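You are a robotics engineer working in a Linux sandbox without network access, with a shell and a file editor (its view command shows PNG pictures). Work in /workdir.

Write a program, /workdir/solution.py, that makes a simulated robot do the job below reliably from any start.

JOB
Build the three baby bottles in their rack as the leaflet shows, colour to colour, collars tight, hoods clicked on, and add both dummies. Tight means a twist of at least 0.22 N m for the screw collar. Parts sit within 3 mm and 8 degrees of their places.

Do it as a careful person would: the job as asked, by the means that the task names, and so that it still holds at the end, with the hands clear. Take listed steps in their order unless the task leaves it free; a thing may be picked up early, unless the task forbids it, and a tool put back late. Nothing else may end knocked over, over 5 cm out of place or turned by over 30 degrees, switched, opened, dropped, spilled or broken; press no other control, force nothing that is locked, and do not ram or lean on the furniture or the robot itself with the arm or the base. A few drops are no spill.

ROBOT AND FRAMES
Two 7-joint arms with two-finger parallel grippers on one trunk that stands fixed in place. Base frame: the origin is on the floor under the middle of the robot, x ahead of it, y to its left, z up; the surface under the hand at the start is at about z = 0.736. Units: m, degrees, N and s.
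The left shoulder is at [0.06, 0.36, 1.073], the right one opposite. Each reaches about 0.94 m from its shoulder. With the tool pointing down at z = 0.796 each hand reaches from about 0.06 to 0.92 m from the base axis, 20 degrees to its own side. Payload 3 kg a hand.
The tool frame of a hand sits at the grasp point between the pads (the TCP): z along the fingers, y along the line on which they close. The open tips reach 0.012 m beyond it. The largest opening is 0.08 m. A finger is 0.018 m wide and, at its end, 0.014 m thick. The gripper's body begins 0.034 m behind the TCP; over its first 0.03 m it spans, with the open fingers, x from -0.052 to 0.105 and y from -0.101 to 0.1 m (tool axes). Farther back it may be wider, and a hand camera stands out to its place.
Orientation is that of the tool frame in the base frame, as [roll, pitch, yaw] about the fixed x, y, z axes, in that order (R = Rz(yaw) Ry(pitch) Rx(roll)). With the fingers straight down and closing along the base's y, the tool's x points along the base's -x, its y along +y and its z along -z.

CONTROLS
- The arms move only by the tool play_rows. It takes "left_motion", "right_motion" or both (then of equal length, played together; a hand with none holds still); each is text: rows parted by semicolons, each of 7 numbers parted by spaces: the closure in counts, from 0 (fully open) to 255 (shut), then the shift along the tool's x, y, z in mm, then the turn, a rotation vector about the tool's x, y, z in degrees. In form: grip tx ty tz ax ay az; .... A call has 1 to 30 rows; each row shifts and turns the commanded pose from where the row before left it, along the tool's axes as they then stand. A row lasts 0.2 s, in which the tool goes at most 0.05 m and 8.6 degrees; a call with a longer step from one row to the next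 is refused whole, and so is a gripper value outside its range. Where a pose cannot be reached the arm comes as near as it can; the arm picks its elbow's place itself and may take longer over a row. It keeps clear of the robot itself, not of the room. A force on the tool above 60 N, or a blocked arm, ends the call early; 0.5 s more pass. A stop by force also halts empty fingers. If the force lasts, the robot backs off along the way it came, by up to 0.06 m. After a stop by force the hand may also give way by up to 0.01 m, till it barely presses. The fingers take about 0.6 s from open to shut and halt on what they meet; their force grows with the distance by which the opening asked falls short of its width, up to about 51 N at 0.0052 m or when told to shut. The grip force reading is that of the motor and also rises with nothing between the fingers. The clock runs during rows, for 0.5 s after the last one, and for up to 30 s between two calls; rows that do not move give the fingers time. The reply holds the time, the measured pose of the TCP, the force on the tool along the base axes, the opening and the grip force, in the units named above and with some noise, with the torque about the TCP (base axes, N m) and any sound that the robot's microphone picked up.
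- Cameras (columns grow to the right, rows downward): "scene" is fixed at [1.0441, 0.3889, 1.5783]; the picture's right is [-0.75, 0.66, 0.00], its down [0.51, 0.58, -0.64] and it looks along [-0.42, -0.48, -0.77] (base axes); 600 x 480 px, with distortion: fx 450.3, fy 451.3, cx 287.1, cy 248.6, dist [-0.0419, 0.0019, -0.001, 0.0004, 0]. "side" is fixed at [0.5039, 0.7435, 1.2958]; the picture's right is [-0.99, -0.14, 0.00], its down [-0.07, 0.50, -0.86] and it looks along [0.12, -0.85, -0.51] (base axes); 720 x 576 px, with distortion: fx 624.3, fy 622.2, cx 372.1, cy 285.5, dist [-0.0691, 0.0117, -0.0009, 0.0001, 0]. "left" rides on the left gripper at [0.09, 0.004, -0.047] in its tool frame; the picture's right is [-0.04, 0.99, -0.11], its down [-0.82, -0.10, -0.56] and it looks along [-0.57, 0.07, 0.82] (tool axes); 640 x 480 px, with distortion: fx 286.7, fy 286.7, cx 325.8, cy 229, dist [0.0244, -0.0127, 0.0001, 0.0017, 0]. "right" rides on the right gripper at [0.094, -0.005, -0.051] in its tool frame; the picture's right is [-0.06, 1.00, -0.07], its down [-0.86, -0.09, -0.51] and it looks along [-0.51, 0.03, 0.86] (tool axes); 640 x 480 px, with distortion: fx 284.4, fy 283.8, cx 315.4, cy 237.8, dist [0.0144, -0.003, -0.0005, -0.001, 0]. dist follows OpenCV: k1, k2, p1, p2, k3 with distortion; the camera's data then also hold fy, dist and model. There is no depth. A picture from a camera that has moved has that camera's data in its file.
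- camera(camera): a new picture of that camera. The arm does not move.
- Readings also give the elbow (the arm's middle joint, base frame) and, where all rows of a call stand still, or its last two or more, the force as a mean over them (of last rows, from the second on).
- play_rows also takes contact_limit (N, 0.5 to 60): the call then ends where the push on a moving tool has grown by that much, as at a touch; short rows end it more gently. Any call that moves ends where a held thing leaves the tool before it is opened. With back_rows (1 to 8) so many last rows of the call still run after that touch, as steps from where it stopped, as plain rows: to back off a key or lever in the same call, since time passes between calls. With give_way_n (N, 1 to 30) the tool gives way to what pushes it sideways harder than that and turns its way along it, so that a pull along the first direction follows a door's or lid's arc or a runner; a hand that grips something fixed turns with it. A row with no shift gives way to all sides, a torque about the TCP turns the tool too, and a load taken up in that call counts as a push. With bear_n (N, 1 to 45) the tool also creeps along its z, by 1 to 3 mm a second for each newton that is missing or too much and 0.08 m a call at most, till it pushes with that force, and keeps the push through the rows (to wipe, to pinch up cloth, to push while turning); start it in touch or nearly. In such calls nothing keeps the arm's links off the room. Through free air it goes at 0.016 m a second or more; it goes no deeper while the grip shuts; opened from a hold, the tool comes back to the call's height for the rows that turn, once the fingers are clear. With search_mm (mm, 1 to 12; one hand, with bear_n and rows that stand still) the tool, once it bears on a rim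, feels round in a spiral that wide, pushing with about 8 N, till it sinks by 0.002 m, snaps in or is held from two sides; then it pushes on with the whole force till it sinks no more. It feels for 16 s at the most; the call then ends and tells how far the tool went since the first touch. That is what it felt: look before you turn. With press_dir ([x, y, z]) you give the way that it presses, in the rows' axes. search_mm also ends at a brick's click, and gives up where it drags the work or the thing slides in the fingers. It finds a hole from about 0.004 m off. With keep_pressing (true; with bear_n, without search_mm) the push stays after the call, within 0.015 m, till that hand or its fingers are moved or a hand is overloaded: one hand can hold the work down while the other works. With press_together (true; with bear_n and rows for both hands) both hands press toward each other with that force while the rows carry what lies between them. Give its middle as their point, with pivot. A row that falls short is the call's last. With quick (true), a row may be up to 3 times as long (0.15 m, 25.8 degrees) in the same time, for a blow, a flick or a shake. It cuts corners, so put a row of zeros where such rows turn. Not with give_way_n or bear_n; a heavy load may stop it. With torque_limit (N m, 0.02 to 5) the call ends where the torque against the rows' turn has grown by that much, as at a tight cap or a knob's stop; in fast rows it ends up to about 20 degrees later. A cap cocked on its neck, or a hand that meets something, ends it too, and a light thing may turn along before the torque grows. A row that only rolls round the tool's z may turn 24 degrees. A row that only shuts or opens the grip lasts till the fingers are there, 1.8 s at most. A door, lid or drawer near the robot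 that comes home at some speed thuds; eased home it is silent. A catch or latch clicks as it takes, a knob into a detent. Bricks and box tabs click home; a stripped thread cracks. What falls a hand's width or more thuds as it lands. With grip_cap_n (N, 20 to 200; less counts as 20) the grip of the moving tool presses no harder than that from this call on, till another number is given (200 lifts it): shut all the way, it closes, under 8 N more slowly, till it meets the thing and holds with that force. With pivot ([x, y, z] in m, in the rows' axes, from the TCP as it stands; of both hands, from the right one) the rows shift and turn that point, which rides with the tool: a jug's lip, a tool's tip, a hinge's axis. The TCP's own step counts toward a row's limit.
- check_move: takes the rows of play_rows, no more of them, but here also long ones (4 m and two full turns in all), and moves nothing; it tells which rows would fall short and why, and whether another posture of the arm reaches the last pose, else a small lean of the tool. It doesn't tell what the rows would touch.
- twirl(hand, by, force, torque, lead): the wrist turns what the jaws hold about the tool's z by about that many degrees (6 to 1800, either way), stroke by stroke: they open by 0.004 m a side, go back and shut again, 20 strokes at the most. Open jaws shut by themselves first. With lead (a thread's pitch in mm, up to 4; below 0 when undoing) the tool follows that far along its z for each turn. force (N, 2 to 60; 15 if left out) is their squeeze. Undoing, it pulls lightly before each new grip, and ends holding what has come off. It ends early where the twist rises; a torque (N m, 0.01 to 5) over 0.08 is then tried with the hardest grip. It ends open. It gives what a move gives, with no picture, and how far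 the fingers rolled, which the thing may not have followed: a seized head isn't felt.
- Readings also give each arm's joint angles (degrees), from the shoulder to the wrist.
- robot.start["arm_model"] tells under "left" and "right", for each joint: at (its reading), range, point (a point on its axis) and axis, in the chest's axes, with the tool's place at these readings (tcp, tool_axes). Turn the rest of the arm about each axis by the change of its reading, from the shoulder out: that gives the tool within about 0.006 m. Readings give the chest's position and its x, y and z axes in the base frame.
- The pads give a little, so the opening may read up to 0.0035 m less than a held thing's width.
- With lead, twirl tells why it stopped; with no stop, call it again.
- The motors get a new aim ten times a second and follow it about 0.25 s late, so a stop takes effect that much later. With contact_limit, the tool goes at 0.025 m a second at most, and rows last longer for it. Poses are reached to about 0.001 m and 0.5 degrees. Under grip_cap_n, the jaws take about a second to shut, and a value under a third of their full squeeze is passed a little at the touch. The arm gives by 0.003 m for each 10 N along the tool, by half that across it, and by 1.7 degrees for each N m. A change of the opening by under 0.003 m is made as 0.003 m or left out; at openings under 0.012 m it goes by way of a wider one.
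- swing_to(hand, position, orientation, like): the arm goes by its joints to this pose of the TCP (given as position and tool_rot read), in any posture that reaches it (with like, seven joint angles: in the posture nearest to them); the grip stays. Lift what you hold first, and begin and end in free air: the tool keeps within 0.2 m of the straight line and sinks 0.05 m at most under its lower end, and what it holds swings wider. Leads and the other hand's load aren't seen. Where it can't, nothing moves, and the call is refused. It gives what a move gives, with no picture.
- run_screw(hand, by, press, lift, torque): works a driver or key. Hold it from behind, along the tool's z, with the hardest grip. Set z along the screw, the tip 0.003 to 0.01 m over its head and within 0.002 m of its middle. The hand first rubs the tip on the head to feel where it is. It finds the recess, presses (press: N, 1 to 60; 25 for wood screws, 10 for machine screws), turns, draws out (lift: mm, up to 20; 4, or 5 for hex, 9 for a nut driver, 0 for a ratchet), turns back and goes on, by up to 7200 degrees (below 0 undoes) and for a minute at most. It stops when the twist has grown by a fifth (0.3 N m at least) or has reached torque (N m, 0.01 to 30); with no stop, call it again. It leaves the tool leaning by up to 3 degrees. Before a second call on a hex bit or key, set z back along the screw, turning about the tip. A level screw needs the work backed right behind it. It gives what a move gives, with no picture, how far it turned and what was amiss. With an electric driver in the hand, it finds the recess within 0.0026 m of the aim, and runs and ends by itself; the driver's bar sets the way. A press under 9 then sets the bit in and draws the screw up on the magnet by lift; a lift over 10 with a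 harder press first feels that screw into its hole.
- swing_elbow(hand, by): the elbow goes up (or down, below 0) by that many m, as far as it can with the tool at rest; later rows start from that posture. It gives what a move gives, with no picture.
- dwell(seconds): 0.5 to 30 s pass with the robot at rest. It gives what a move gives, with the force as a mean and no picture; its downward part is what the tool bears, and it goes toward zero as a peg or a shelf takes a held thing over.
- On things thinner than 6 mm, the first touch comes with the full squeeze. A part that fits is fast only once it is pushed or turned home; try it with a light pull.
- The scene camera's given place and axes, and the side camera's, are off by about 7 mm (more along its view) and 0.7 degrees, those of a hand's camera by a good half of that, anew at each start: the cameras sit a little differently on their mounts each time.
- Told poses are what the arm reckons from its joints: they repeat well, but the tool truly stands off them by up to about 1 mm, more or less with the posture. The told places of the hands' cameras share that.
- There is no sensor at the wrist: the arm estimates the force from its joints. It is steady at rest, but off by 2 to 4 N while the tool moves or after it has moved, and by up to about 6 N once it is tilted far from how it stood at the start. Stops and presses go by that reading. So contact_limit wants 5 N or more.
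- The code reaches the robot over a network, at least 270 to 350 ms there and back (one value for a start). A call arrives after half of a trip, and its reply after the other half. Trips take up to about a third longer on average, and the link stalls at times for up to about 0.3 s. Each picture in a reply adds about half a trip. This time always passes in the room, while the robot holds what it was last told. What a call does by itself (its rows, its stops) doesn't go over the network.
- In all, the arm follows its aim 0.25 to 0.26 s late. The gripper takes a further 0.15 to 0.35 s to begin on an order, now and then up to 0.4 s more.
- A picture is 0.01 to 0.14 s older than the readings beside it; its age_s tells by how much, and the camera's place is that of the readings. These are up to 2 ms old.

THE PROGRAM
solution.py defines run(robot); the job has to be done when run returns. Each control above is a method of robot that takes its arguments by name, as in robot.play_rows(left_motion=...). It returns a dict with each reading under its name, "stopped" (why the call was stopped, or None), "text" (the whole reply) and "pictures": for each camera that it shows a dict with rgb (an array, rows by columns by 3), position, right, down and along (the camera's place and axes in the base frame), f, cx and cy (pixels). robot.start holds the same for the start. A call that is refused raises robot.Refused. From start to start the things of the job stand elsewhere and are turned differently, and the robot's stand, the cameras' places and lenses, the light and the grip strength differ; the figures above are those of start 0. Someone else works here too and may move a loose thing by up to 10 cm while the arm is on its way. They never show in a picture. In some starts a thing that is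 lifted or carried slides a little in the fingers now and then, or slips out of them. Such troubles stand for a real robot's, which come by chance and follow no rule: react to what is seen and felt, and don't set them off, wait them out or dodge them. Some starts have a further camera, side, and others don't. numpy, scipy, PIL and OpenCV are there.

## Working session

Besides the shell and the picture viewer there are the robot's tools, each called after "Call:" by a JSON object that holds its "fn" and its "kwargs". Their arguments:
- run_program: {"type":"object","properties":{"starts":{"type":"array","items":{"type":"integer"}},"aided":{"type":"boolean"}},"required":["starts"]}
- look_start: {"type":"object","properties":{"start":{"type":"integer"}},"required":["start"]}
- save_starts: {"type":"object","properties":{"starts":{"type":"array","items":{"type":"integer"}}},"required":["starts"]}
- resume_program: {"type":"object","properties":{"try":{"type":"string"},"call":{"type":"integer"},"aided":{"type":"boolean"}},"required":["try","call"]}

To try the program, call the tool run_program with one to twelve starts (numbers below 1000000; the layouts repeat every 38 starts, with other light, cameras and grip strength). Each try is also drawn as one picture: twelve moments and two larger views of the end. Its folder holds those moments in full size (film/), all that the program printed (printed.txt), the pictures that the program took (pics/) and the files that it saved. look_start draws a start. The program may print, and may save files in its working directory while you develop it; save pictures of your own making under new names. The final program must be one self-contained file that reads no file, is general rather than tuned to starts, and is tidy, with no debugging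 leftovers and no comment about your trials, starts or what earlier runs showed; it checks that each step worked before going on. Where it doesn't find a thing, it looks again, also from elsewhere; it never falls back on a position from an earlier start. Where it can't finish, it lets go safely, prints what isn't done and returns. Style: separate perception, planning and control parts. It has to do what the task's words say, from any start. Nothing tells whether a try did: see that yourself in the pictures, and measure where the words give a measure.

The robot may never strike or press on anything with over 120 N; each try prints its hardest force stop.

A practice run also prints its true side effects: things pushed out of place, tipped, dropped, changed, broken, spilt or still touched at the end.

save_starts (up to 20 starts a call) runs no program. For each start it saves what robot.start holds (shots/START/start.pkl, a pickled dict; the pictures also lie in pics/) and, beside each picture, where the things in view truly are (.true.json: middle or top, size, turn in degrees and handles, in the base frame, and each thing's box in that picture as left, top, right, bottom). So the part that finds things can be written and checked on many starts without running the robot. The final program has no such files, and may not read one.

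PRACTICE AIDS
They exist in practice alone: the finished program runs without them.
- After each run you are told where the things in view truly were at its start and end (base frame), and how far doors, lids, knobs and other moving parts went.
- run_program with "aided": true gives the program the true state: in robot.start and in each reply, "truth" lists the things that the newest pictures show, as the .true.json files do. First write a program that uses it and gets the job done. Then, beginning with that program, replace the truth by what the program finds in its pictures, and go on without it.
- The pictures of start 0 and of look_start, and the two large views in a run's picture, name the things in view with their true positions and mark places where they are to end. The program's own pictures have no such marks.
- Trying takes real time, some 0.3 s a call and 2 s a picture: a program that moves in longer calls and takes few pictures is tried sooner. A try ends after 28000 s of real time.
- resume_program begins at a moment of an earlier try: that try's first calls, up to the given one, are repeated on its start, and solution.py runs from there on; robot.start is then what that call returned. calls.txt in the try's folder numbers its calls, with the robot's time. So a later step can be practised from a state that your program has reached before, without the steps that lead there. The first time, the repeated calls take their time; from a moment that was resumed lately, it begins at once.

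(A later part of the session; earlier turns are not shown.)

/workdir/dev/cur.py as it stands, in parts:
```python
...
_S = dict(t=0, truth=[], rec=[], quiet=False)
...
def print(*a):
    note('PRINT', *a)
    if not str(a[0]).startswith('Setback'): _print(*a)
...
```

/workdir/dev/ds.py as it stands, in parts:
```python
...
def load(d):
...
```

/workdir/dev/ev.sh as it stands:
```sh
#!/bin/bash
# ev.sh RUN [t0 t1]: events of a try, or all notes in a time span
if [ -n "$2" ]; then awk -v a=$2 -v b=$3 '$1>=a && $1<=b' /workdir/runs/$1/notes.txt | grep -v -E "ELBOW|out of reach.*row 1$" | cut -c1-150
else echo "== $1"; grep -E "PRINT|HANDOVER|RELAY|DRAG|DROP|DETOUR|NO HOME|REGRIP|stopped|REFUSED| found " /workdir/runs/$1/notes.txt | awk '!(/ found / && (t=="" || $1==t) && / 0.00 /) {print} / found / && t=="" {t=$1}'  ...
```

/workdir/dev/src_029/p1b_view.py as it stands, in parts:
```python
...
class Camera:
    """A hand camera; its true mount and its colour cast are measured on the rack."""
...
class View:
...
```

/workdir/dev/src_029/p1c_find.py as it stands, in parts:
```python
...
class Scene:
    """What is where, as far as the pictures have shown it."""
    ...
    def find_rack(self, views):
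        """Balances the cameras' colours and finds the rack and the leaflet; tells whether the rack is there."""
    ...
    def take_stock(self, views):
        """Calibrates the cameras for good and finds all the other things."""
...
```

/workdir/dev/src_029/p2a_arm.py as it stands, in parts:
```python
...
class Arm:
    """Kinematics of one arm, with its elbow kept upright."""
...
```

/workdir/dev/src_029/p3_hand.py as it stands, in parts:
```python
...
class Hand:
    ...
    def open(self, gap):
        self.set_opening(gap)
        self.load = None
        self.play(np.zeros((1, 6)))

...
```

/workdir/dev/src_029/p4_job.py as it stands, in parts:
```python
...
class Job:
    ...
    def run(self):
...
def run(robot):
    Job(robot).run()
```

Call:
{"fn": "run_program", "kwargs": {"starts": [21,23,24,26,27,28,29,31,33,34,36,37], "aided": true}}

```text
start 21: the program did not end by itself; ended at 93 s after 46 calls; force stops 0; side effects: none; picture: runs/029_start21/film.png
truly, at the start (base frame, m): bottle rack middle [0.688, 0.07, 0.754], turned -68.0 degrees; baby bottle middle [0.773, 0.34, 0.788], turned 44.0 degrees; air vent middle [0.797, 0.071, 0.766], turned 25.0 degrees; bottle teat middle [0.453, 0.277, 0.755], turned 128.0 degrees; baby bottle middle [0.593, 0.267, 0.788], turned -81.0 degrees; air vent middle [0.526, -0.059, 0.766], turned 94.0 degrees; bottle teat middle [0.736, 0.509, 0.755], turned -53.0 degrees; baby bottle middle [0.554, 0.542, 0.788], turned -2.0 degrees; air vent middle [0.601, -0.067, 0.766], turned -111.0 degrees; bottle teat middle [0.539, 0.402, 0.755], turned -138.0 degrees; baby dummy middle [0.691, -0.31, 0.758], turned -29.0 degrees; baby dummy middle [0.613, -0.261, 0.758], turned 11.0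 degrees; screw collar middle [0.628, -0.146, 0.749], turned 109.0 degrees; bottle hood middle [0.863, -0.048, 0.756], turned 140.0 degrees; screw collar middle [0.786, 0.15, 0.749], turned -32.0 degrees; bottle hood middle [0.541, 0.18, 0.756], turned -76.0 degrees
truly, at the end (base frame, m): bottle rack middle [0.688, 0.07, 0.754], turned -68.0 degrees; baby bottle middle [0.773, 0.34, 0.788], turned 44.0 degrees; air vent middle [0.797, 0.071, 0.766], turned 25.0 degrees; bottle teat middle [0.453, 0.277, 0.755], turned 128.0 degrees; baby bottle middle [0.593, 0.267, 0.788], turned -81.0 degrees; air vent middle [0.526, -0.059, 0.766], turned 94.0 degrees; bottle teat middle [0.736, 0.509, 0.755], turned -53.0 degrees; baby bottle middle [0.554, 0.542, 0.788], turned -2.0 degrees; air vent middle [0.601, -0.067, 0.766], turned -111.0 degrees; bottle teat middle [0.539, 0.402, 0.755], turned -138.0 degrees; baby dummy middle [0.691, -0.31, 0.758], turned -29.0 degrees; baby dummy middle [0.613, -0.261, 0.758], turned 11.0 degrees; screw collar middle [0.628, -0.146, 0.749], turned 109.0 degrees; bottle hood middle [0.863, -0.048, 0.756], turned 140.0 degrees; screw collar middle [0.786, 0.15, 0.749], turned -32.0 degrees; bottle hood middle [0.541, 0.18, 0.756], turned -76.0 degrees

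start 23: the program ran to its end; ended at 1057 s after 551 calls; force stops 0; side effects: none; picture: runs/029_start23/film.png
truly, at the start (base frame, m): bottle rack middle [0.632, 0.07, 0.763], turned -79.0 degrees; baby bottle middle [0.451, 0.128, 0.798], turned -172.0 degrees; air vent middle [0.609, -0.206, 0.775], turned -91.0 degrees; bottle teat middle [0.493, 0.461, 0.764], turned -118.0 degrees; baby bottle middle [0.492, 0.345, 0.798], turned 13.0 degrees; air vent middle [0.511, -0.364, 0.775], turned 5.0 degrees; bottle teat middle [0.493, -0.141, 0.764], turned -8.0 degrees; baby bottle middle [0.754, 0.165, 0.798], turned 4.0 degrees; air vent middle [0.793, -0.299, 0.775], turned -100.0 degrees; bottle teat middle [0.743, 0.316, 0.764], turned 109.0 degrees; baby dummy middle [0.78, -0.09, 0.766], turned 81.0 degrees; baby dummy middle [0.718, -0.46, 0.766], turned 141.0 degrees; screw collar middle [0.881, -0.27, 0.757], turned 42.0 degrees; bottle hood middle [0.579, -0.388, 0.765], turned 38.0 degrees; screw collar middle [0.602, -0.294, 0.757], turned 79.0 degrees; bottle hood middle [0.484, -0.057, 0.765], turned -22.0 degrees
truly, at the end (base frame, m): bottle rack middle [0.634, 0.071, 0.763], turned -79.0 degrees; baby bottle middle [0.639, 0.163, 0.805], turned -101.0 degrees; air vent middle [0.639, 0.163, 0.842], turned 0.0 degrees; bottle teat middle [0.673, -0.014, 0.88], turned -164.0 degrees; baby bottle middle [0.656, 0.075, 0.805], turned 44.0 degrees; air vent middle [0.673, -0.014, 0.842], turned 66.0 degrees; bottle teat middle [0.639, 0.163, 0.88], turned 42.0 degrees; baby bottle middle [0.672, -0.014, 0.805], turned 9.0 degrees; air vent middle [0.656, 0.074, 0.842], turned 0.0 degrees; bottle teat middle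 [0.656, 0.074, 0.88], turned 159.0 degrees; baby dummy middle [0.594, 0.109, 0.776], turned -39.0 degrees; baby dummy middle [0.61, 0.021, 0.776], turned 136.0 degrees; screw collar middle [0.639, 0.163, 0.858], turned 43.0 degrees; bottle hood middle [0.639, 0.163, 0.884], turned 79.0 degrees; screw collar middle [0.656, 0.075, 0.858], turned 82.0 degrees; bottle hood middle [0.656, 0.075, 0.884], turned -23.0 degrees
All three bottles are built and both dummies are in.
setbacks 0 twists 0.31 0.40 0.26 0.33

start 24: the program ran to its end; ended at 1099 s after 591 calls; force stops 0; side effects: none; picture: runs/029_start24/film.png
truly, at the start (base frame, m): bottle rack middle [0.583, 0.262, 0.767], turned 21.0 degrees; baby bottle middle [0.779, 0.554, 0.803], turned 57.0 degrees; air vent middle [0.82, 0.2, 0.78], turned 95.0 degrees; bottle teat middle [0.681, 0.435, 0.768], turned -7.0 degrees; baby bottle middle [0.658, 0.62, 0.803], turned 153.0 degrees; air vent middle [0.503, -0.019, 0.78], turned 124.0 degrees; bottle teat middle [0.777, 0.296, 0.768], turned 158.0 degrees; baby bottle middle [0.446, 0.48, 0.803], turned -152.0 degrees; air vent middle [0.697, -0.234, 0.78], turned 29.0 degrees; bottle teat middle [0.539, -0.138, 0.768], turned 162.0 degrees; baby dummy middle [0.711, -0.073, 0.771], turned 49.0 degrees; baby dummy middle [0.864, -0.276, 0.771], turned -118.0 degrees; screw collar middle [0.79, 0.467, 0.762], turned -46.0 degrees; bottle hood middle [0.872, -0.092, 0.769], turned -26.0 degrees; screw collar middle [0.639, 0.107, 0.762], turned -70.0 degrees; bottle hood middle [0.601, -0.221, 0.769], turned -105.0 degrees
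truly, at the end (base frame, m): bottle rack middle [0.584, 0.262, 0.767], turned 21.0 degrees; baby bottle middle [0.49, 0.251, 0.81], turned 140.0 degrees; air vent middle [0.576, 0.282, 0.848], turned -151.0 degrees; bottle teat middle [0.49, 0.25, 0.886], turned 106.0 degrees; baby bottle middle [0.577, 0.282, 0.81], turned -125.0 degrees; air vent middle [0.49, 0.25, 0.848], turned -98.0 degrees; bottle teat middle [0.576, 0.282, 0.886], turned -77.0 degrees; baby bottle middle [0.663, 0.315, 0.81], turned -67.0 degrees; air vent middle [0.663, 0.316, 0.848], turned -18.0 degrees; bottle teat middle [0.663, 0.316, 0.886], turned -125.0 degrees; baby dummy middle [0.554, 0.214, 0.781], turned 120.0 degrees; baby dummy middle [0.639, 0.247, 0.781], turned -58.0 degrees; screw collar middle [0.49, 0.251, 0.864], turned -163.0 degrees; bottle hood middle [0.49, 0.251, 0.89], turned 115.0 degrees; screw collar middle [0.577, 0.282, 0.864], turned -137.0 degrees; bottle hood middle [0.577, 0.282, 0.89], turned -74.0 degrees
All three bottles are built and both dummies are in.
setbacks 0 twists 0.22 0.44 0.22 0.34 0.24 0.34

start 26: the program ran to its end; ended at 1817 s after 830 calls; force stops 0; side effects: none; picture: runs/029_start26/film.png
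truly, at the start (base frame, m): bottle rack middle [0.643, -0.083, 0.763], turned -96.0 degrees; baby bottle middle [0.504, 0.164, 0.798], turned 40.0 degrees; air vent middle [0.649, 0.099, 0.776], turned -59.0 degrees; bottle teat middle [0.645, 0.383, 0.764], turned -25.0 degrees; baby bottle middle [0.528, -0.027, 0.798], turned 112.0 degrees; air vent middle [0.589, -0.256, 0.776], turned 28.0 degrees; bottle teat middle [0.709, 0.426, 0.764], turned -85.0 degrees; baby bottle middle [0.801, 0.174, 0.798], turned 6.0 degrees; air vent middle [0.761, -0.438, 0.776], turned 11.0 degrees; bottle teat middle [0.551, 0.276, 0.764], turned -178.0 degrees; baby dummy middle [0.495, -0.305, 0.767], turned -76.0 degrees; baby dummy middle [0.853, -0.288, 0.767], turned 129.0 degrees; screw collar middle [0.445, -0.417, 0.758], turned 104.0 degrees; bottle hood middle [0.557, -0.472, 0.765], turned -119.0 degrees; screw collar middle [0.507, -0.17, 0.758], turned -80.0 degrees; bottle hood middle [0.438, 0.082, 0.765], turned 10.0 degrees
truly, at the end (base frame, m): bottle rack middle [0.649, -0.085, 0.763], turned -96.0 degrees; baby bottle middle [0.679, 0.001, 0.805], turned -107.0 degrees; air vent middle [0.679, 0.002, 0.842], turned 136.0 degrees; bottle teat middle [0.671, -0.087, 0.878], turned 101.0 degrees; baby bottle middle [0.67, -0.088, 0.805], turned -88.0 degrees; bottle teat middle [0.661, -0.175, 0.878], turned -4.0 degrees; baby bottle middle [0.661, -0.175, 0.805], turned 145.0 degrees; air vent middle [0.67, -0.087, 0.842], turned -169.0 degrees; bottle teat middle [0.679, 0.001, 0.878], turned 17.0 degrees; baby dummy middle [0.612, -0.126, 0.777], turned -16.0 degrees; baby dummy middle [0.621, -0.037, 0.777], turned 109.0 degrees; screw collar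 middle [0.679, 0.001, 0.857], turned 113.0 degrees; bottle hood middle [0.679, 0.001, 0.882], turned -31.0 degrees; screw collar middle [0.67, -0.088, 0.857], turned -153.0 degrees; bottle hood middle [0.67, -0.088, 0.882], turned -11.0 degrees; screw collar middle [0.661, -0.175, 0.857], turned -118.0 degrees
All three bottles are built and both dummies are in.
setbacks 6 twists 0.31 0.23 0.37 0.21 0.30

start 27: the program ran to its end; ended at 1038 s after 523 calls; force stops 0; side effects: none; picture: runs/029_start27/film.png
truly, at the start (base frame, m): bottle rack middle [0.562, -0.054, 0.748], turned 106.0 degrees; baby bottle middle [0.382, 0.026, 0.781], turned 1.0 degrees; air vent middle [0.688, -0.233, 0.76], turned 145.0 degrees; bottle teat middle [0.469, 0.32, 0.749], turned 32.0 degrees; baby bottle middle [0.828, 0.144, 0.781], turned 83.0 degrees; air vent middle [0.429, -0.186, 0.76], turned -108.0 degrees; bottle teat middle [0.409, 0.166, 0.749], turned -138.0 degrees; baby bottle middle [0.667, 0.305, 0.781], turned 118.0 degrees; air vent middle [0.516, -0.5, 0.76], turned 48.0 degrees; bottle teat middle [0.691, -0.133, 0.749], turned -87.0 degrees; baby dummy middle [0.344, -0.396, 0.752], turned 59.0 degrees; baby dummy middle [0.741, -0.577, 0.752], turned 93.0 degrees; screw collar middle [0.516, -0.362, 0.743], turned -51.0 degrees; bottle hood middle [0.685, -0.49, 0.75], turned -69.0 degrees; screw collar middle [0.379, -0.326, 0.743], turned -93.0 degrees; bottle hood middle [0.403, -0.065, 0.75], turned 160.0 degrees
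truly, at the end (base frame, m): bottle rack middle [0.562, -0.053, 0.748], turned 106.0 degrees; baby bottle middle [0.566, -0.14, 0.788], turned -161.0 degrees; air vent middle [0.543, -0.057, 0.824], turned 12.0 degrees; bottle teat middle [0.52, 0.025, 0.859], turned -129.0 degrees; baby bottle middle [0.542, -0.057, 0.788], turned -101.0 degrees; air vent middle [0.567, -0.14, 0.824], turned 120.0 degrees; bottle teat middle [0.567, -0.14, 0.859], turned 30.0 degrees; baby bottle middle [0.52, 0.024, 0.788], turned -72.0 degrees; air vent middle [0.52, 0.025, 0.824], turned -30.0 degrees; baby dummy middle [0.581, -0.003, 0.761], turned 79.0 degrees; baby dummy middle [0.603, -0.086, 0.761], turned -97.0 degrees; screw collar middle [0.566, -0.14, 0.839], turned -52.0 degrees; bottle hood middle [0.566, -0.14, 0.863], turned -99.0 degrees; screw collar middle [0.542, -0.057, 0.839], turned -67.0 degrees; bottle hood middle [0.542, -0.057, 0.863], turned 178.0 degrees; screw collar middle [0.52, 0.024, 0.839], turned -22.0 degrees
All three bottles are built and both dummies are in.
setbacks 1 twists 0.39 0.41 0.42

start 28: the program ran to its end; ended at 1935 s after 813 calls; force stops 0; side effects: none; picture: runs/029_start28/film.png
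truly, at the start (base frame, m): bottle rack middle [0.581, 0.265, 0.754], turned -84.0 degrees; baby bottle middle [0.707, 0.376, 0.79], turned 15.0 degrees; air vent middle [0.746, 0.285, 0.767], turned -146.0 degrees; bottle teat middle [0.543, 0.518, 0.755], turned 99.0 degrees; baby bottle middle [0.429, 0.206, 0.79], turned 2.0 degrees; air vent middle [0.882, 0.074, 0.767], turned 112.0 degrees; bottle teat middle [0.704, 0.619, 0.755], turned 55.0 degrees; baby bottle middle [0.395, 0.696, 0.79], turned 152.0 degrees; air vent middle [0.695, 0.256, 0.767], turned -177.0 degrees; bottle teat middle [0.467, 0.55, 0.755], turned 124.0 degrees; baby dummy middle [0.728, 0.187, 0.758], turned 171.0 degrees; baby dummy middle [0.547, -0.182, 0.758], turned -118.0 degrees; screw collar middle [0.544, -0.091, 0.749], turned -111.0 degrees; bottle hood middle [0.864, -0.203, 0.756], turned 10.0 degrees; screw collar middle [0.854, -0.087, 0.749], turned 75.0 degrees; bottle hood middle [0.478, 0.114, 0.756], turned -124.0 degrees
truly, at the end (base frame, m): bottle rack middle [0.582, 0.265, 0.754], turned -84.0 degrees; baby bottle middle [0.594, 0.358, 0.797], turned 85.0 degrees; air vent middle [0.594, 0.358, 0.834], turned -75.0 degrees; bottle teat middle [0.603, 0.268, 0.872], turned 39.0 degrees; baby bottle middle [0.603, 0.268, 0.797], turned 12.0 degrees; air vent middle [0.614, 0.177, 0.834], turned -60.0 degrees; bottle teat middle [0.594, 0.358, 0.872], turned 115.0 degrees; baby bottle middle [0.614, 0.177, 0.797], turned 121.0 degrees; air vent middle [0.604, 0.268, 0.834], turned -66.0 degrees; bottle teat middle [0.614, 0.178, 0.872], turned 81.0 degrees; baby dummy middle [0.554, 0.216, 0.768], turned -59.0 degrees; baby dummy middle [0.544, 0.306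, 0.768], turned 53.0 degrees; screw collar middle [0.594, 0.358, 0.85], turned -111.0 degrees; bottle hood middle [0.594, 0.358, 0.876], turned 100.0 degrees; screw collar middle [0.9, 0.121, 0.75], turned -43.0 degrees; bottle hood middle [0.478, 0.114, 0.756], turned -124.0 degrees
Not done: the collar at the green ring; the hood at the green ring.
setbacks 10 twists 0.44 0.28 0.42

start 29: the program ran to its end; ended at 1598 s after 814 calls; force stops 0; side effects: none; picture: runs/029_start29/film.png
truly, at the start (base frame, m): bottle rack middle [0.604, -0.134, 0.753], turned -101.0 degrees; baby bottle middle [0.528, 0.12, 0.791], turned 147.0 degrees; air vent middle [0.802, -0.48, 0.767], turned 43.0 degrees; bottle teat middle [0.507, 0.341, 0.754], turned 81.0 degrees; baby bottle middle [0.492, 0.02, 0.791], turned -60.0 degrees; air vent middle [0.56, -0.529, 0.767], turned -5.0 degrees; bottle teat middle [0.656, 0.098, 0.754], turned 143.0 degrees; baby bottle middle [0.788, 0.201, 0.791], turned -145.0 degrees; air vent middle [0.756, -0.189, 0.767], turned -5.0 degrees; bottle teat middle [0.494, -0.087, 0.754], turned 19.0 degrees; baby dummy middle [0.396, -0.262, 0.757], turned 138.0 degrees; baby dummy middle [0.523, -0.434, 0.757], turned 46.0 degrees; screw collar middle [0.492, -0.627, 0.747], turned -37.0 degrees; bottle hood middle [0.669, -0.615, 0.755], turned 0.0 degrees; screw collar middle [0.42, -0.347, 0.747], turned 141.0 degrees; bottle hood middle [0.466, -0.166, 0.755], turned -57.0 degrees
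truly, at the end (base frame, m): bottle rack middle [0.605, -0.134, 0.753], turned -101.0 degrees; baby bottle middle [0.646, -0.044, 0.798], turned 5.0 degrees; air vent middle [0.646, -0.044, 0.839], turned -58.0 degrees; bottle teat middle [0.609, -0.233, 0.879], turned 70.0 degrees; baby bottle middle [0.628, -0.139, 0.798], turned 158.0 degrees; air vent middle [0.628, -0.139, 0.839], turned -120.0 degrees; bottle teat middle [0.646, -0.044, 0.879], turned -39.0 degrees; baby bottle middle [0.609, -0.234, 0.798], turned 65.0 degrees; air vent middle [0.609, -0.234, 0.839], turned -152.0 degrees; bottle teat middle [0.627, -0.139, 0.879], turned -89.0 degrees; baby dummy middle [0.579, -0.08, 0.768], turned -152.0 degrees; baby dummy middle [0.56, -0.175, 0.768], turned -103.0 degrees; screw collar middle [0.646, -0.044, 0.856], turned -45.0 degrees; bottle hood middle [0.646, -0.044, 0.884], turned 92.0 degrees; screw collar middle [0.628, -0.139, 0.856], turned 152.0 degrees; bottle hood middle [0.628, -0.139, 0.884], turned -57.0 degrees
All three bottles are built and both dummies are in.
setbacks 3 twists 0.80 0.71 0.54

start 31: the program ran to its end; ended at 1294 s after 628 calls; force stops 0; side effects: none; picture: runs/029_start31/film.png
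truly, at the start (base frame, m): bottle rack middle [0.721, 0.033, 0.761], turned 136.0 degrees; baby bottle middle [0.814, 0.343, 0.799], turned 176.0 degrees; air vent middle [0.742, -0.314, 0.775], turned 173.0 degrees; bottle teat middle [0.517, 0.134, 0.762], turned 69.0 degrees; baby bottle middle [0.589, 0.378, 0.799], turned -103.0 degrees; air vent middle [0.882, -0.27, 0.775], turned -2.0 degrees; bottle teat middle [0.853, 0.271, 0.762], turned -72.0 degrees; baby bottle middle [0.722, 0.227, 0.799], turned 12.0 degrees; air vent middle [0.727, -0.144, 0.775], turned -150.0 degrees; bottle teat middle [0.562, 0.226, 0.762], turned -97.0 degrees; baby dummy middle [0.735, -0.536, 0.765], turned 137.0 degrees; baby dummy middle [0.791, -0.387, 0.77], turned -41.0 degrees; screw collar middle [0.693, -0.263, 0.755], turned 158.0 degrees; bottle hood middle [0.669, -0.461, 0.763], turned 93.0 degrees; screw collar middle [0.534, -0.066, 0.755], turned -21.0 degrees; bottle hood middle [0.577, -0.361, 0.763], turned 113.0 degrees
truly, at the end (base frame, m): bottle rack middle [0.721, 0.035, 0.761], turned 136.0 degrees; baby bottle middle [0.776, -0.047, 0.806], turned -143.0 degrees; air vent middle [0.775, -0.048, 0.846], turned -103.0 degrees; bottle teat middle [0.776, -0.048, 0.886], turned 86.0 degrees; baby bottle middle [0.706, 0.019, 0.806], turned -75.0 degrees; air vent middle [0.637, 0.086, 0.846], turned 151.0 degrees; bottle teat middle [0.637, 0.086, 0.886], turned -8.0 degrees; baby bottle middle [0.637, 0.086, 0.806], turned 109.0 degrees; air vent middle [0.706, 0.02, 0.846], turned -74.0 degrees; bottle teat middle [0.706, 0.02, 0.886], turned -38.0 degrees; baby dummy middle [0.78, 0.027, 0.776], turned 107.0 degrees; baby dummy middle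 [0.711, 0.094, 0.776], turned -130.0 degrees; screw collar middle [0.776, -0.047, 0.863], turned 115.0 degrees; bottle hood middle [0.776, -0.047, 0.89], turned -136.0 degrees; screw collar middle [0.706, 0.019, 0.863], turned -108.0 degrees; bottle hood middle [0.706, 0.019, 0.89], turned 163.0 degrees
All three bottles are built and both dummies are in.
setbacks 1 twists 0.28 0.39 0.26 0.35 0.31

start 33: the program ran to its end; ended at 1658 s after 824 calls; force stops 3, the hardest at 91 N; side effects: none; picture: runs/029_start33/film.png
truly, at the start (base frame, m): bottle rack middle [0.504, 0.043, 0.752], turned 12.0 degrees; baby bottle middle [0.464, 0.306, 0.787], turned 122.0 degrees; air vent middle [0.44, -0.325, 0.764], turned 178.0 degrees; bottle teat middle [0.796, 0.445, 0.753], turned 129.0 degrees; baby bottle middle [0.766, 0.341, 0.787], turned 66.0 degrees; air vent middle [0.716, -0.05, 0.764], turned -105.0 degrees; bottle teat middle [0.453, 0.375, 0.753], turned -134.0 degrees; baby bottle middle [0.718, 0.202, 0.787], turned 16.0 degrees; air vent middle [0.74, -0.231, 0.764], turned -110.0 degrees; bottle teat middle [0.551, 0.428, 0.753], turned -103.0 degrees; baby dummy middle [0.575, -0.313, 0.755], turned 73.0 degrees; baby dummy middle [0.481, -0.129, 0.755], turned -92.0 degrees; screw collar middle [0.492, -0.233, 0.746], turned 4.0 degrees; bottle hood middle [0.381, -0.267, 0.754], turned -94.0 degrees; screw collar middle [0.687, -0.439, 0.746], turned -133.0 degrees; bottle hood middle [0.509, 0.156, 0.754], turned -99.0 degrees
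truly, at the end (base frame, m): bottle rack middle [0.504, 0.043, 0.752], turned 12.0 degrees; baby bottle middle [0.412, 0.046, 0.794], turned -47.0 degrees; air vent middle [0.412, 0.045, 0.831], turned 92.0 degrees; baby bottle middle [0.501, 0.064, 0.794], turned -61.0 degrees; air vent middle [0.5, 0.064, 0.831], turned 129.0 degrees; bottle teat middle [0.588, 0.081, 0.868], turned 0.0 degrees; baby bottle middle [0.588, 0.081, 0.794], turned -70.0 degrees; air vent middle [0.588, 0.081, 0.831], turned -170.0 degrees; bottle teat middle [0.5, 0.064, 0.868], turned 57.0 degrees; baby dummy middle [0.467, 0.002, 0.765], turned -6.0 degrees; baby dummy middle [0.554, 0.019, 0.765], turned 177.0 degrees; screw collar middle [0.412, 0.046, 0.847], turned -74.0 degrees; bottle hood middle [0.412, 0.046, 0.873], turned -104.0 degrees; screw collar middle [0.501, 0.064, 0.847], turned -160.0 degrees; bottle hood middle [0.501, 0.064, 0.873], turned -69.0 degrees; screw collar middle [0.588, 0.081, 0.847], turned -168.0 degrees
All three bottles are built and both dummies are in.
setbacks 9 twists 0.41 0.30 0.38 0.38

start 34: the program ran to its end; ended at 1220 s after 600 calls; force stops 0; side effects: none; picture: runs/029_start34/film.png
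truly, at the start (base frame, m): bottle rack middle [0.559, 0.125, 0.765], turned -180.0 degrees; baby bottle middle [0.562, 0.312, 0.798], turned -26.0 degrees; air vent middle [0.782, 0.039, 0.777], turned -126.0 degrees; bottle teat middle [0.478, 0.545, 0.765], turned 46.0 degrees; baby bottle middle [0.391, 0.314, 0.798], turned -82.0 degrees; air vent middle [0.817, -0.085, 0.777], turned 40.0 degrees; bottle teat middle [0.438, 0.414, 0.765], turned -49.0 degrees; baby bottle middle [0.742, 0.612, 0.798], turned -168.0 degrees; air vent middle [0.47, -0.057, 0.777], turned -120.0 degrees; bottle teat middle [0.509, 0.393, 0.765], turned -94.0 degrees; baby dummy middle [0.648, -0.012, 0.768], turned -122.0 degrees; baby dummy middle [0.91, -0.132, 0.768], turned -59.0 degrees; screw collar middle [0.46, -0.114, 0.759], turned 93.0 degrees; bottle hood middle [0.89, -0.262, 0.767], turned 44.0 degrees; screw collar middle [0.568, -0.187, 0.759], turned 59.0 degrees; bottle hood middle [0.747, 0.169, 0.767], turned -138.0 degrees
truly, at the end (base frame, m): bottle rack middle [0.56, 0.124, 0.765], turned 180.0 degrees; baby bottle middle [0.647, 0.104, 0.805], turned 74.0 degrees; air vent middle [0.56, 0.103, 0.841], turned -79.0 degrees; bottle teat middle [0.647, 0.104, 0.877], turned 78.0 degrees; baby bottle middle [0.56, 0.103, 0.805], turned -20.0 degrees; air vent middle [0.473, 0.104, 0.841], turned -104.0 degrees; bottle teat middle [0.473, 0.104, 0.877], turned 58.0 degrees; baby bottle middle [0.473, 0.104, 0.805], turned -52.0 degrees; air vent middle [0.646, 0.104, 0.841], turned 13.0 degrees; bottle teat middle [0.56, 0.103, 0.877], turned -29.0 degrees; baby dummy middle [0.603, 0.156, 0.778], turned 118.0 degrees; baby dummy middle [0.517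, 0.156, 0.778], turned -119.0 degrees; screw collar middle [0.647, 0.104, 0.857], turned 28.0 degrees; bottle hood middle [0.647, 0.104, 0.881], turned 74.0 degrees; screw collar middle [0.56, 0.103, 0.857], turned 6.0 degrees; bottle hood middle [0.56, 0.103, 0.881], turned -158.0 degrees
All three bottles are built and both dummies are in.
setbacks 1 twists 0.22 0.37 0.24 0.34 0.35

start 36: the program ran to its end; ended at 1084 s after 559 calls; force stops 0; side effects: none; picture: runs/029_start36/film.png
truly, at the start (base frame, m): bottle rack middle [0.688, 0.08, 0.753], turned -177.0 degrees; baby bottle middle [0.534, 0.26, 0.79], turned 166.0 degrees; air vent middle [0.526, -0.028, 0.767], turned 27.0 degrees; bottle teat middle [0.66, -0.088, 0.754], turned -153.0 degrees; baby bottle middle [0.669, 0.405, 0.79], turned -109.0 degrees; air vent middle [0.52, 0.035, 0.767], turned -95.0 degrees; bottle teat middle [0.802, 0.487, 0.754], turned -49.0 degrees; baby bottle middle [0.769, 0.234, 0.79], turned 0.0 degrees; air vent middle [0.559, -0.208, 0.767], turned -164.0 degrees; bottle teat middle [0.544, 0.428, 0.754], turned 136.0 degrees; baby dummy middle [0.601, -0.043, 0.757], turned 178.0 degrees; baby dummy middle [0.599, -0.333, 0.757], turned -62.0 degrees; screw collar middle [0.694, -0.477, 0.748], turned 21.0 degrees; bottle hood middle [0.748, -0.065, 0.756], turned -168.0 degrees; screw collar middle [0.662, -0.31, 0.748], turned 97.0 degrees; bottle hood middle [0.669, -0.232, 0.756], turned -19.0 degrees
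truly, at the end (base frame, m): bottle rack middle [0.688, 0.079, 0.753], turned -177.0 degrees; baby bottle middle [0.785, 0.062, 0.798], turned 8.0 degrees; air vent middle [0.691, 0.058, 0.837], turned -104.0 degrees; bottle teat middle [0.691, 0.058, 0.877], turned -13.0 degrees; baby bottle middle [0.69, 0.058, 0.798], turned 61.0 degrees; air vent middle [0.595, 0.053, 0.837], turned 123.0 degrees; bottle teat middle [0.785, 0.063, 0.877], turned 133.0 degrees; baby bottle middle [0.595, 0.053, 0.798], turned -132.0 degrees; air vent middle [0.785, 0.063, 0.837], turned 70.0 degrees; bottle teat middle [0.595, 0.053, 0.877], turned -27.0 degrees; baby dummy middle [0.733, 0.117, 0.768], turned 48.0 degrees; baby dummy middle [0.64, 0.112, 0.768], turned -102.0 degrees; screw collar middle [0.785, 0.062, 0.854], turned -81.0 degrees; bottle hood middle [0.785, 0.062, 0.881], turned 175.0 degrees; screw collar middle [0.69, 0.058, 0.854], turned 2.0 degrees; bottle hood middle [0.69, 0.058, 0.881], turned 20.0 degrees
All three bottles are built and both dummies are in.
setbacks 0 twists 0.21 0.40 0.25 0.40 0.33

start 37: the program ran to its end; ended at 1149 s after 580 calls; force stops 0; side effects: none; picture: runs/029_start37/film.png
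truly, at the start (base frame, m): bottle rack middle [0.732, 0.145, 0.763], turned 85.0 degrees; baby bottle middle [0.87, 0.414, 0.799], turned 158.0 degrees; air vent middle [0.545, -0.074, 0.776], turned 109.0 degrees; bottle teat middle [0.546, 0.335, 0.764], turned -7.0 degrees; baby bottle middle [0.573, 0.478, 0.799], turned -3.0 degrees; air vent middle [0.685, -0.238, 0.776], turned 127.0 degrees; bottle teat middle [0.569, 0.114, 0.764], turned 96.0 degrees; baby bottle middle [0.658, 0.412, 0.799], turned -120.0 degrees; air vent middle [0.663, -0.123, 0.776], turned 146.0 degrees; bottle teat middle [0.935, 0.273, 0.764], turned -9.0 degrees; baby dummy middle [0.666, -0.328, 0.767], turned 10.0 degrees; baby dummy middle [0.488, -0.357, 0.767], turned 153.0 degrees; screw collar middle [0.583, 0.017, 0.757], turned 149.0 degrees; bottle hood middle [0.619, -0.506, 0.765], turned 165.0 degrees; screw collar middle [0.516, -0.271, 0.757], turned -132.0 degrees; bottle hood middle [0.664, -0.422, 0.765], turned 111.0 degrees
truly, at the end (base frame, m): bottle rack middle [0.732, 0.146, 0.763], turned 85.0 degrees; baby bottle middle [0.703, 0.055, 0.807], turned 152.0 degrees; air vent middle [0.712, 0.148, 0.846], turned -170.0 degrees; baby bottle middle [0.711, 0.147, 0.807], turned 12.0 degrees; air vent middle [0.718, 0.241, 0.846], turned 65.0 degrees; bottle teat middle [0.703, 0.055, 0.885], turned 132.0 degrees; baby bottle middle [0.719, 0.24, 0.807], turned -51.0 degrees; air vent middle [0.703, 0.055, 0.846], turned -168.0 degrees; bottle teat middle [0.712, 0.147, 0.885], turned 125.0 degrees; baby dummy middle [0.77, 0.19, 0.777], turned -79.0 degrees; baby dummy middle [0.763, 0.096, 0.777], turned 44.0 degrees; screw collar middle [0.703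, 0.055, 0.862], turned 36.0 degrees; bottle hood middle [0.703, 0.055, 0.889], turned -145.0 degrees; screw collar middle [0.711, 0.147, 0.862], turned 155.0 degrees; bottle hood middle [0.711, 0.147, 0.889], turned -79.0 degrees; screw collar middle [0.719, 0.24, 0.862], turned -63.0 degrees
All three bottles are built and both dummies are in.
setbacks 0 twists 0.22 0.34 0.26 0.34 0.33
```

```bash
cd /workdir; ls runs/029_start21; cat runs/029_start21/printed.txt; tail -5 runs/029_start21/calls.txt; for r in runs/029_*; do echo $r $(tail -1 $r/notes.txt 2>/dev/null); done; cd dev; for s in 28 33; do ./ev.sh 029_start$s; done
```

```text
calls.txt
film
film.png
pics
printed.txt
solution.py
42 87.2 s play_rows
43 88.7 s swing_elbow
44 89.0 s camera
45 92.3 s play_rows
46 92.6 s camera
runs/029_start21
runs/029_start23 1056 real 1520.4 cpu 109.7
runs/029_start24 1098 real 1569.0 cpu 82.1
runs/029_start26 1816 real 2364.6 cpu 329.9
runs/029_start27 1038 real 1402.5 cpu 91.8
runs/029_start28 1934 real 2103.4 cpu 358.0
runs/029_start29 1597 real 1943.4 cpu 172.0
runs/029_start31 1293 real 1679.7 cpu 118.2
runs/029_start33 1657 real 2002.8 cpu 210.8
runs/029_start34 1219 real 1695.7 cpu 117.3
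runs/029_start36 1084 real 1520.7 cpu 92.8
runs/029_start37 1148 real 1582.8 cpu 100.5
== 029_start28
 586 ! collar green: the part is not where it was.
 600 found green collar [921.3 -114.5 748.9] 0.00 0.66 stands true[0.7 -0.5 0.1] t0
 600 DRAG green collar right [917.8 -115.1 774.5] [-25.0 43.3 0.0] 45.0
 639 found green collar [899.5 120.4 750.8] 180.0 0.54 lies true[0.5 0.6 -0.8] t175
 654 found green collar [899.2 119.8 750.0] 180.0 0.34 leans true[0.8 1.2 -0.0] t175
 654 ! collar green: no hand gets at the part.
 694 ! collar green: no hand gets at the part.
 783 found green collar [899.8 120.7 748.9] 180.0 0.15 leans true[0.2 0.3 1.1] t175
 814 ! collar green: no hand gets at the part.
 909 ! collar green: the part is nowhere to be seen.
1400 ! collar green: the part is nowhere to be seen.
1510 ! collar green: the part is nowhere to be seen.
1630 ! collar green: the part is nowhere to be seen.
1763 ! collar green: the part is nowhere to be seen.
1876 ! collar green: the part is nowhere to be seen.
1934 PRINT Not done: the collar green; the hood at the green ring.
== 029_start33
 366 ! teat green: the part is not where it was.
 385 found teat [509.5 468.0 753.5] 0.00 0.58 stands true[-0.5 -0.0 -0.5] t0
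 422 ! teat green: the part does not sit right.
 481 ! teat green: something is in the fingers' way.
 500 found yellow collar [587.8 218.1 747.0] 0.00 0.62 stands 
 520 ! teat green: something is in the fingers' way.
 550 ! teat green: something is in the fingers' way.
 581 ! teat green: something is in the fingers' way.
 612 ! teat yellow: something is in the fingers' way.
 646 ! teat yellow: something is in the fingers' way.
 684    >> stop 1 (left hand): the force on the tool passed its limit at 91 N (the readings are from  
1218 found teat [476.2 319.3 744.6] 112.3 0.52 lies true[-0.2 1.7 -0.6] t110
1218 HANDOVER teat right 15.3 -120 112.3
1274 ! teat green: the other hand missed the part.
1306 found teat [426.0 -166.1 745.2] 111.3 0.55 lies true[-0.0 0.1 -1.2] t110
1319 HANDOVER teat right 22.2 -100 109.4
1657 PRINT All three bottles are built and both dummies are in.
```

```bash
cd /workdir/dev; for s in 26 27 29 31 34; do ./ev.sh 029_start$s; done
```

```text
== 029_start26
 400    >> stop 18 (left hand): the held thing left the tool
 402 ! teat yellow: the part slipped out of the fingers.
 417 found teat [634.5 78.3 755.8] 111.6 0.53 lies true[-0.5 0.7 0.2] t110
 417 HANDOVER teat left 55.1 110 111.6
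 965 ! hood blue: the part does not sit right.
 983 found blue hood [789.7 -146.8 766.5] 132.8 0.35 leans 
 983 HANDOVER hood right 43.8 150 132.8
1014 ! hood blue: the part is not where it was.
1110 found green hood [438.4 81.6 764.8] 0.00 0.66 stands true[-0.4 0.4 0.2] t0
1110 found dummy [496.0 -304.7 767.5] 0.00 0.23 leans true[-1.0 -0.3 -0.5] t0
1110 ! hood blue: the part is nowhere to be seen.
1216 ! hood blue: the part is nowhere to be seen.
1344 found blue hood [620.1 -136.1 780.2] 61.4 0.44 leans true[-0.1 -0.9 0.8] t62
1344 DRAG blue hood left [620.5 -136.7 815.6] [-12.9 -48.3 0.0] 30.0
1410 found blue hood [604.4 -173.8 774.3] 112.4 0.52 lies true[-0.4 -1.2 -0.3] t113
1410 DRAG blue hood left [603.0 -165.2 813.6] [-43.3 -25.0 0.0] 15.0
1465 found blue hood [595.6 -180.2 774.3] 112.2 0.52 lies true[-0.6 -0.8 -0.3] t113
1518 ! hood yellow: the part is not where it was.
1537 found yellow hood [678.0 -567.5 764.7] 0.00 0.68 stands 
1672 HANDOVER hood right 91.3 140 111.8
1816 PRINT All three bottles are built and both dummies are in.
== 029_start27
 548 ! collar green: the part is not where it was.
 562 found green collar [399.4 -407.7 743.3] 0.00 0.69 stands true[0.6 -0.3 -0.3] t0
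1038 PRINT All three bottles are built and both dummies are in.
== 029_start29
 298 ! vent yellow: the part is not where it was.
 313 found vent [733.1 -285.3 747.2] 74.8 0.50 lies true[-0.1 -0.7 -0.2] t75
 313 HANDOVER vent right 57.1 -70 74.8
 586 ! teat blue: the part does not go in.
1156    >> stop 5 (right hand): the held thing left the tool
1157  DETOUR 440.1 [9.1 35.8 -20.7 100.2 16.3 47.4 -41.3]
1170 ! hood blue: the part slipped out of the fingers.
1272 found blue hood [625.0 -623.5 757.8] 90.1 0.54 lies true[0.0 0.5 0.2] t90
1272 HANDOVER hood right 34.1 -90 90.1
1438    >> stop 4 (left hand): the force on the tool changed by as much as was asked
1597 PRINT All three bottles are built and both dummies are in.
== 029_start31
 148    >> stop 6 (left hand): the held thing left the tool
 150 ! bottle blue: the part slipped out of the fingers.
 168 found blue bottle [814.9 344.0 800.1] 0.00 0.67 stands true[0.1 0.0 -1.1] t0
1095 RELAY dummy right 71.2 0 [560.0 -68.6 765.7]
1188 RELAY dummy right 27.2 0 [560.0 -148.6 765.7]
1293 PRINT All three bottles are built and both dummies are in.
== 029_start34
 100 found teat [509.2 393.0 765.3] 0.57 0.50 leans true[-0.2 -0.0 -0.3] t0
 756 ! collar yellow: the fingers missed the part.
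 775 found yellow collar [597.1 -103.4 759.5] 0.00 0.67 stands 
1088 RELAY dummy right 75.8 36 [500.0 -57.5 768.0]
1219 PRINT All three bottles are built and both dummies are in.
```

```bash
cd /workdir/dev; export OMP_NUM_THREADS=1 OPENBLAS_NUM_THREADS=1; ls ../runs/029_start21/pics | tr '\n' ' '; cat ../runs/029_start21/pics/$(ls ../runs/029_start21/pics | grep json | tail -1); cat a3.py
```

```text
000_left.json 000_left.png 000_right.json 000_right.png 000_scene.json 000_scene.png 000_side.json 000_side.png 001_left.json 001_left.png 002_right.json 002_right.png 006_left.json 006_left.png 008_left.json 008_left.png 011_left.json 011_left.png 013_left.json 013_left.png 016_left.json 016_left.png 020_right.json 020_right.png 023_right.json 023_right.png 025_right.json 025_right.png 028_right.json 028_right.png 030_right.json 030_right.png 033_right.json 033_right.png 035_right.json 035_right.png 038_right.json 038_right.png 040_right.json 040_right.png 043_right.json 043_right.png 047_left.json 047_left.png 050_left.json 050_left.png 052_left.json 052_left.png 056_left.json 056_left.png 059_left.json 059_left.png {"position": [0.7672, 0.0847, 0.9997], "right": [-0.0566, -0.9959, 0.0698], "down": [-0.9497, 0.0753, 0.3038], "along": [-0.3079, -0.049, -0.9502], "f": 274.2, "cx": 312.5, "cy": 229.8, "fy": 273.8, "dist": [0.0729, -0.0203, -0.0006, 0.0002, 0], "model": "radial", "age_s": 0.019}from ds import *
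from multiprocessing import Pool
def one(d):
    r=Run(d); i=r.find('take_stock',90); a,k=r.args(i); t0=time.time(); cur._LINES.clear(); Scene.take_stock(*a); sc=a[0]
    old=[l.split('found ')[1] for l in open(d+'/notes.txt') if ' found ' in l and int(l[:4])<=r.calls[i][1]+1]
    oldp=np.array([[float(x) for x in l.split('[')[1].split(']')[0].split()] for l in old])
    return d[-7:],len(old),len(sc.loose),round(time.time()-t0),[(b.name,b.centre.round(),round(tilt_of(b.pose))) for b in sc.loose if norm(oldp-b.centre).min()>3 or tilt_of(b.pose)>1],[l[5:] for l in cur._LINES if 'found' in l and 'stands' not in l]
if __name__=='__main__':
    for r in Pool(2).imap(one,sorted(glob.glob('/workdir/runs/'+sys.argv[1]+'_start*'))): print(r)
```

```bash
cd /workdir/dev; export OMP_NUM_THREADS=1 OPENBLAS_NUM_THREADS=1; cat > k6.py <<'EOF'
from ds import *
import json,resource,cProfile,pstats
cur._S['echo']=1
st=pickle.load(open('/workdir/shots/21/start.pkl','rb')); d='/workdir/runs/029_start21'
P=[]
for f in sorted(glob.glob(d+'/pics/*.json'))[4:]:
    p=json.load(open(f)); p['rgb']=cv2.imread(f[:-4]+'png')[...,::-1].copy(); P.append((f.split('_')[-1][:-5],p))
cams={s:Camera(p,Arm(st,s).tool) for s,p in P[:2]}
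V=[View(cams[s],p,80) for s,p in P[2:]]
sc=Scene(500*(st['left_position'][1]+st['right_position'][1]))
mem=lambda:resource.getrusage(0).ru_maxrss//1024
t=time.time(); print(sc.find_rack(V[:10]),time.time()-t,mem())
cProfile.run('sc.take_stock(V)','/tmp/prof'); print(time.time()-t,mem())
pstats.Stats('/tmp/prof').sort_stats('cumtime').print_stats(22)
EOF
timeout 550 python3 k6.py | cut -c1-150
```

```text
   0  calibrated [687.5 69.8 757.3] 0.96 [74.3 74.3 74.3 74.4 74.3]
   0 rack [687.5 69.8 757.3] 0.96 0.58
True 5.237975120544434 356
   0  calibrated [687.9 69.6 753.7] 0.96 [76.2 76.2 76.2 76.2 76.2]
   0 found dummy [612.1 -260.9 758.1] 0.00 0.71 stands 
   0 found dummy [690.7 -310.3 758.2] 0.00 0.71 stands 
   0 found green collar [786.0 150.4 748.4] 0.00 0.67 stands 
   0 found yellow hood [612.3 -367.1 756.1] 0.00 0.60 stands 
   0 found blue hood [863.7 -48.2 754.6] 0.00 0.60 stands 
   0 found vent [796.7 71.4 766.5] 0.00 0.59 stands 
   0 found blue bottle [773.5 341.3 788.3] 0.00 0.58 stands 
   0 found green bottle [591.5 268.7 788.4] 0.00 0.58 stands 
   0 found green hood [540.4 180.1 755.0] 0.00 0.56 stands 
   0 found teat [735.0 508.6 754.6] 0.00 0.55 stands 
   0 found blue collar [627.5 -146.3 749.0] 0.00 0.55 stands 
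   0 found yellow bottle [553.7 543.5 788.2] 0.00 0.54 stands 
   0 found teat [452.3 277.6 754.6] 0.00 0.53 stands 
   0 found teat [538.0 401.6 754.6] 0.00 0.51 stands 
   0 found yellow collar [886.9 -236.3 748.8] 0.00 0.51 stands 
   0 found vent [600.1 -67.8 767.3] 0.00 0.49 stands 
   0 found vent [524.2 -59.2 766.7] 0.00 0.47 stands 
24.96404218673706 474
Tue Jan  5 16:31:37 2027    /tmp/prof

         6059000 function calls (6047642 primitive calls) in 19.724 seconds

   Ordered by: cumulative time
   List reduced from 352 to 22 due to restriction <22>

   ncalls  tottime  percall  cumtime  percall filename:lineno(function)
        1    0.000    0.000   19.724   19.724 {built-in method builtins.exec}
        1    0.000    0.000   19.724   19.724 <string>:1(<module>)
        1    0.000    0.000   19.724   19.724 /workdir/dev/cur.py:2092(g)
        1    0.000    0.000   19.724   19.724 /workdir/dev/cur.py:888(take_stock)
       52    0.354    0.007    9.732    0.187 /workdir/dev/cur.py:457(fit)
        1    0.003    0.003    9.486    9.486 /workdir/dev/cur.py:773(find_parts)
        1    0.001    0.001    8.519    8.519 /workdir/dev/cur.py:632(calibrate)
       94    0.002    0.000    6.402    0.068 /workdir/dev/cur.py:695(best_pose)
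     3351    0.053    0.000    5.294    0.002 /workdir/dev/cur.py:430(outline)
    11048    0.316    0.000    4.464    0.000 /workdir/dev/cur.py:414(shows)
     1559    0.734    0.000    4.329    0.003 /workdir/dev/cur.py:440(edges_near)
      233    0.002    0.000    4.210    0.018 /workdir/dev/cur.py:544(likeness)
    11887    0.041    0.000    3.668    0.000 /workdir/dev/cur.py:190(hides)
     3991    0.193    0.000    3.540    0.001 /workdir/dev/cur.py:193(outline)
   331450    3.268    0.000    3.268    0.000 {method 'reduce' of 'numpy.ufunc' objects}
      240    0.015    0.000    2.976    0.012 /workdir/dev/cur.py:500(edge_match)
82374/71115    0.026    0.000    2.962    0.000 {built-in method builtins.sorted}
      188    0.000    0.000    2.928    0.016 /workdir/dev/cur.py:704(<genexpr>)
       94    0.001    0.000    2.927    0.031 /workdir/dev/cur.py:549(slid)
     1653    0.062    0.000    2.910    0.002 {built-in method builtins.sum}
    19874    1.792    0.000    2.883    0.000 /workdir/dev/cur.py:131(hides)
     6236    0.548    0.000    2.847    0.000 /workdir/dev/cur.py:447(<genexpr>)
```

```bash
free -m; cat /sys/fs/cgroup/memory.max /sys/fs/cgroup/memory.events /sys/fs/cgroup/memory.peak 2>/dev/null; cat /sys/fs/cgroup/memory/memory.{limit_in_bytes,max_usage_in_bytes,oom_control} 2>/dev/null; dmesg 2>/dev/null | tail -5
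```

```text
               total        used        free      shared  buff/cache   available
Mem:            3983         356        3425          13         433        3627
Swap:              0           0           0
9223372036854771712
4007989248
oom_kill_disable 0
under_oom 0
oom_kill 0
```

```bash
cd /workdir/dev; export OMP_NUM_THREADS=1 OPENBLAS_NUM_THREADS=1; ./ev.sh 029_start33 385 482 | grep -v " track [gydbv]"; ./ev.sh 029_start33 660 700 | grep -v " track [gydbv]"; cat q1.py | head -20; python3 q1.py 029_start33 676 688
```

```text
 385  track teat [0.4 0.6 0.2] 0.00 0.54
 385 found teat [509.5 468.0 753.5] 0.00 0.58 stands true[-0.5 -0.0 -0.5] t0
 385 the teat at the green ring left 8.96 lean 5
 391  track teat [-0.3 -0.2 0.3] 0.00 0.61
 399  grip 18.3 25.1 [0.2 0.9 0.4]
 404  held teat [0.0 -0.4 -0.3] [-0.0 0.0] 0.48 true[0.5 0.2 1.5] t1
 404  rack [0.7 -0.2 -0.6 0.1] 0.52 
 404  aim vent [-0.6 0.0 -0.0] 0.48 0.48 true[0.1 0.2 1.5] t0
 408  held teat [0.0 0.0 -0.1] [-0.0 -0.0] 0.49 true[-0.5 0.1 1.3] t0
 408  rack [0.0 0.1 -0.2 0.0] 0.54 
 408  aim vent [-0.6 0.0 -0.1] 0.40 0.42 true[0.1 0.1 1.3] t0
 419  down [0.4 -0.3 0.4] [0.5 0.6 4.7] 23.8 
 422  rack [-0.1 -0.1 0.0 -0.0] 0.52 
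 422  sight teat [-2.0 -13.3 31.5] 40.6 0.16 true[-3.5 7.2 14.6] t1
 422 PRINT Setback with the teat at the green ring: the part does not sit right.
 443  rack [0.2 -0.7 -0.9 -0.2] 0.55 
 443  sight teat [-0.3 -0.1 -1.6] 3.60 0.00 
 443  sight teat [-0.6 -0.2 -1.2] 3.03 0.00 
 443  sight teat [1.1 -0.6 0.9] 0.08 0.42 true[-0.3 0.7 -0.9] t0
 443  covers teat 0.37 0.06
 443  sight vent [-0.0 1.9 1.2] 0.59 0.57 true[-0.6 1.0 -1.6] t0
 443  covers vent 0.50 0.05
 443  sight vent [0.6 0.4 1.2] 0.89 0.61 true[-0.6 1.1 -1.6] t0
 443  covers vent 0.53 0.10
 443 the teat at the green ring left 11.1 lean 10
 472  track teat [-0.3 -0.2 0.2] 0.00 0.56
 481 PRINT Setback with the teat at the green ring: something is in the fingers' way.
 666  rack [-0.3 0.2 0.6 0.1] 0.59 
 666  track teat [0.6 -1.9 -0.1] 0.00 0.37
 666 the teat at the yellow ring left 18.9 lean 15
 673  track teat [0.5 0.6 0.1] 0.00 0.33
 684    >> stopped in row 1 (left hand): the force on the tool passed its limit at 91 N (the readings are from  
 685  grip 17.4 25.1 [-0.2 1.3 -1.5]
 694  held teat [0.4 -0.3 -1.5] [0.0 -0.0] 0.45 true[-0.6 0.2 1.3] t0
 694  rack [-0.5 0.4 -1.0 -0.1] 0.51 
 694  aim vent [0.8 0.6 0.2] 0.55 0.55 true[0.6 0.1 1.7] t0
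 696  held teat [0.1 -0.0 -0.4] [0.0 -0.0] 0.43 true[-0.8 0.3 1.6] t0
 696  rack [-0.1 -0.0 -0.3 -0.0] 0.55 
 696  aim vent [0.7 0.7 0.2] 0.49 0.50 true[0.9 0.1 1.5] t0
import pickle,sys,numpy as np
st,rec=pickle.load(open('/workdir/runs/%s/rec.pkl'%sys.argv[1],'rb'))
t0,t1=map(float,sys.argv[2:4])
for i,(n,k,r) in enumerate(rec):
    if r and n!='camera' and t0<=r['time_s']<=t1:
        s='left' if 'left_motion' in k or k.get('hand')=='left' else 'right'
        m=k.get(s+'_motion','')
        rows=np.array([[float(x) for x in q.split()] for q in m.split(';')]) if m else np.zeros((1,7))
        print(i,'%.0f'%r['time_s'],n[:4],len(rows),int(rows[0,0]),rows[:,1:].sum(0).round(1).tolist(),{a[:5]:b for a,b in k.items() if 'motion' not in a and a not in('press_dir','hand')},'|',(np.array(r[s+'_position'])*1000).round(1).tolist(),r[s+'_force'],r[s+'_ft_torque'],round(r[s+'_finger_gap']*1000,1),r[s+'_grasp_force'],str(r['stopped'] or '')[:40])
        if len(sys.argv)>4: print(r['text'])
303 680 play 14 124 [-10.8, 0.3, 38.8, 0.0, 0.0, -0.0] {'conta': 7} | [458.5, 373.1, 755.9] [-0.3, 0.2, -0.7] [-0.23, -0.28, 0.19] 40.9 0.0 stopped in row 14 (left hand): the force
304 680 play 1 124 [-0.2, 1.0, 2.3, 0.0, 0.0, -0.0] {} | [457.7, 373.4, 755.3] [0.6, 0.1, 4.7] [-0.18, -0.23, 0.09] 40.9 0.1 
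305 682 play 1 124 [0.2, 0.1, 1.8, -0.1, 0.0, -0.0] {} | [457.4, 373.2, 755.1] [0.3, 0.3, 6.8] [-0.24, -0.18, 0.12] 40.9 0.0 
306 683 play 1 124 [-0.0, -0.1, 1.6, -0.1, -0.1, -0.0] {} | [458.0, 372.7, 754.8] [-1.1, 1.2, 13.5] [-0.44, -0.32, 0.2] 40.9 0.1 
307 684 play 1 255 [0.0, 0.0, 0.0, 0.0, 0.0, 0.0] {'grip_': 22} | [457.5, 372.7, 753.7] [-0.5, 1.1, -1.8] [-0.29, -0.25, 0.05] 22.0 12.6 stopped in row 1 (left hand): the force 
308 686 play 3 255 [0.0, 0.0, 0.0, 0.0, 0.0, 0.0] {} | [457.8, 372.3, 754.0] [-0.2, 1.3, -1.5] [-0.35, -0.24, 0.07] 17.4 19.9 
309 688 play 5 255 [15.5, 0.0, -58.0, 0.0, 0.0, 0.0] {} | [457.4, 372.1, 813.9] [0.0, -2.1, -2.0] [0.02, -0.04, 0.01] 17.4 19.5 
```

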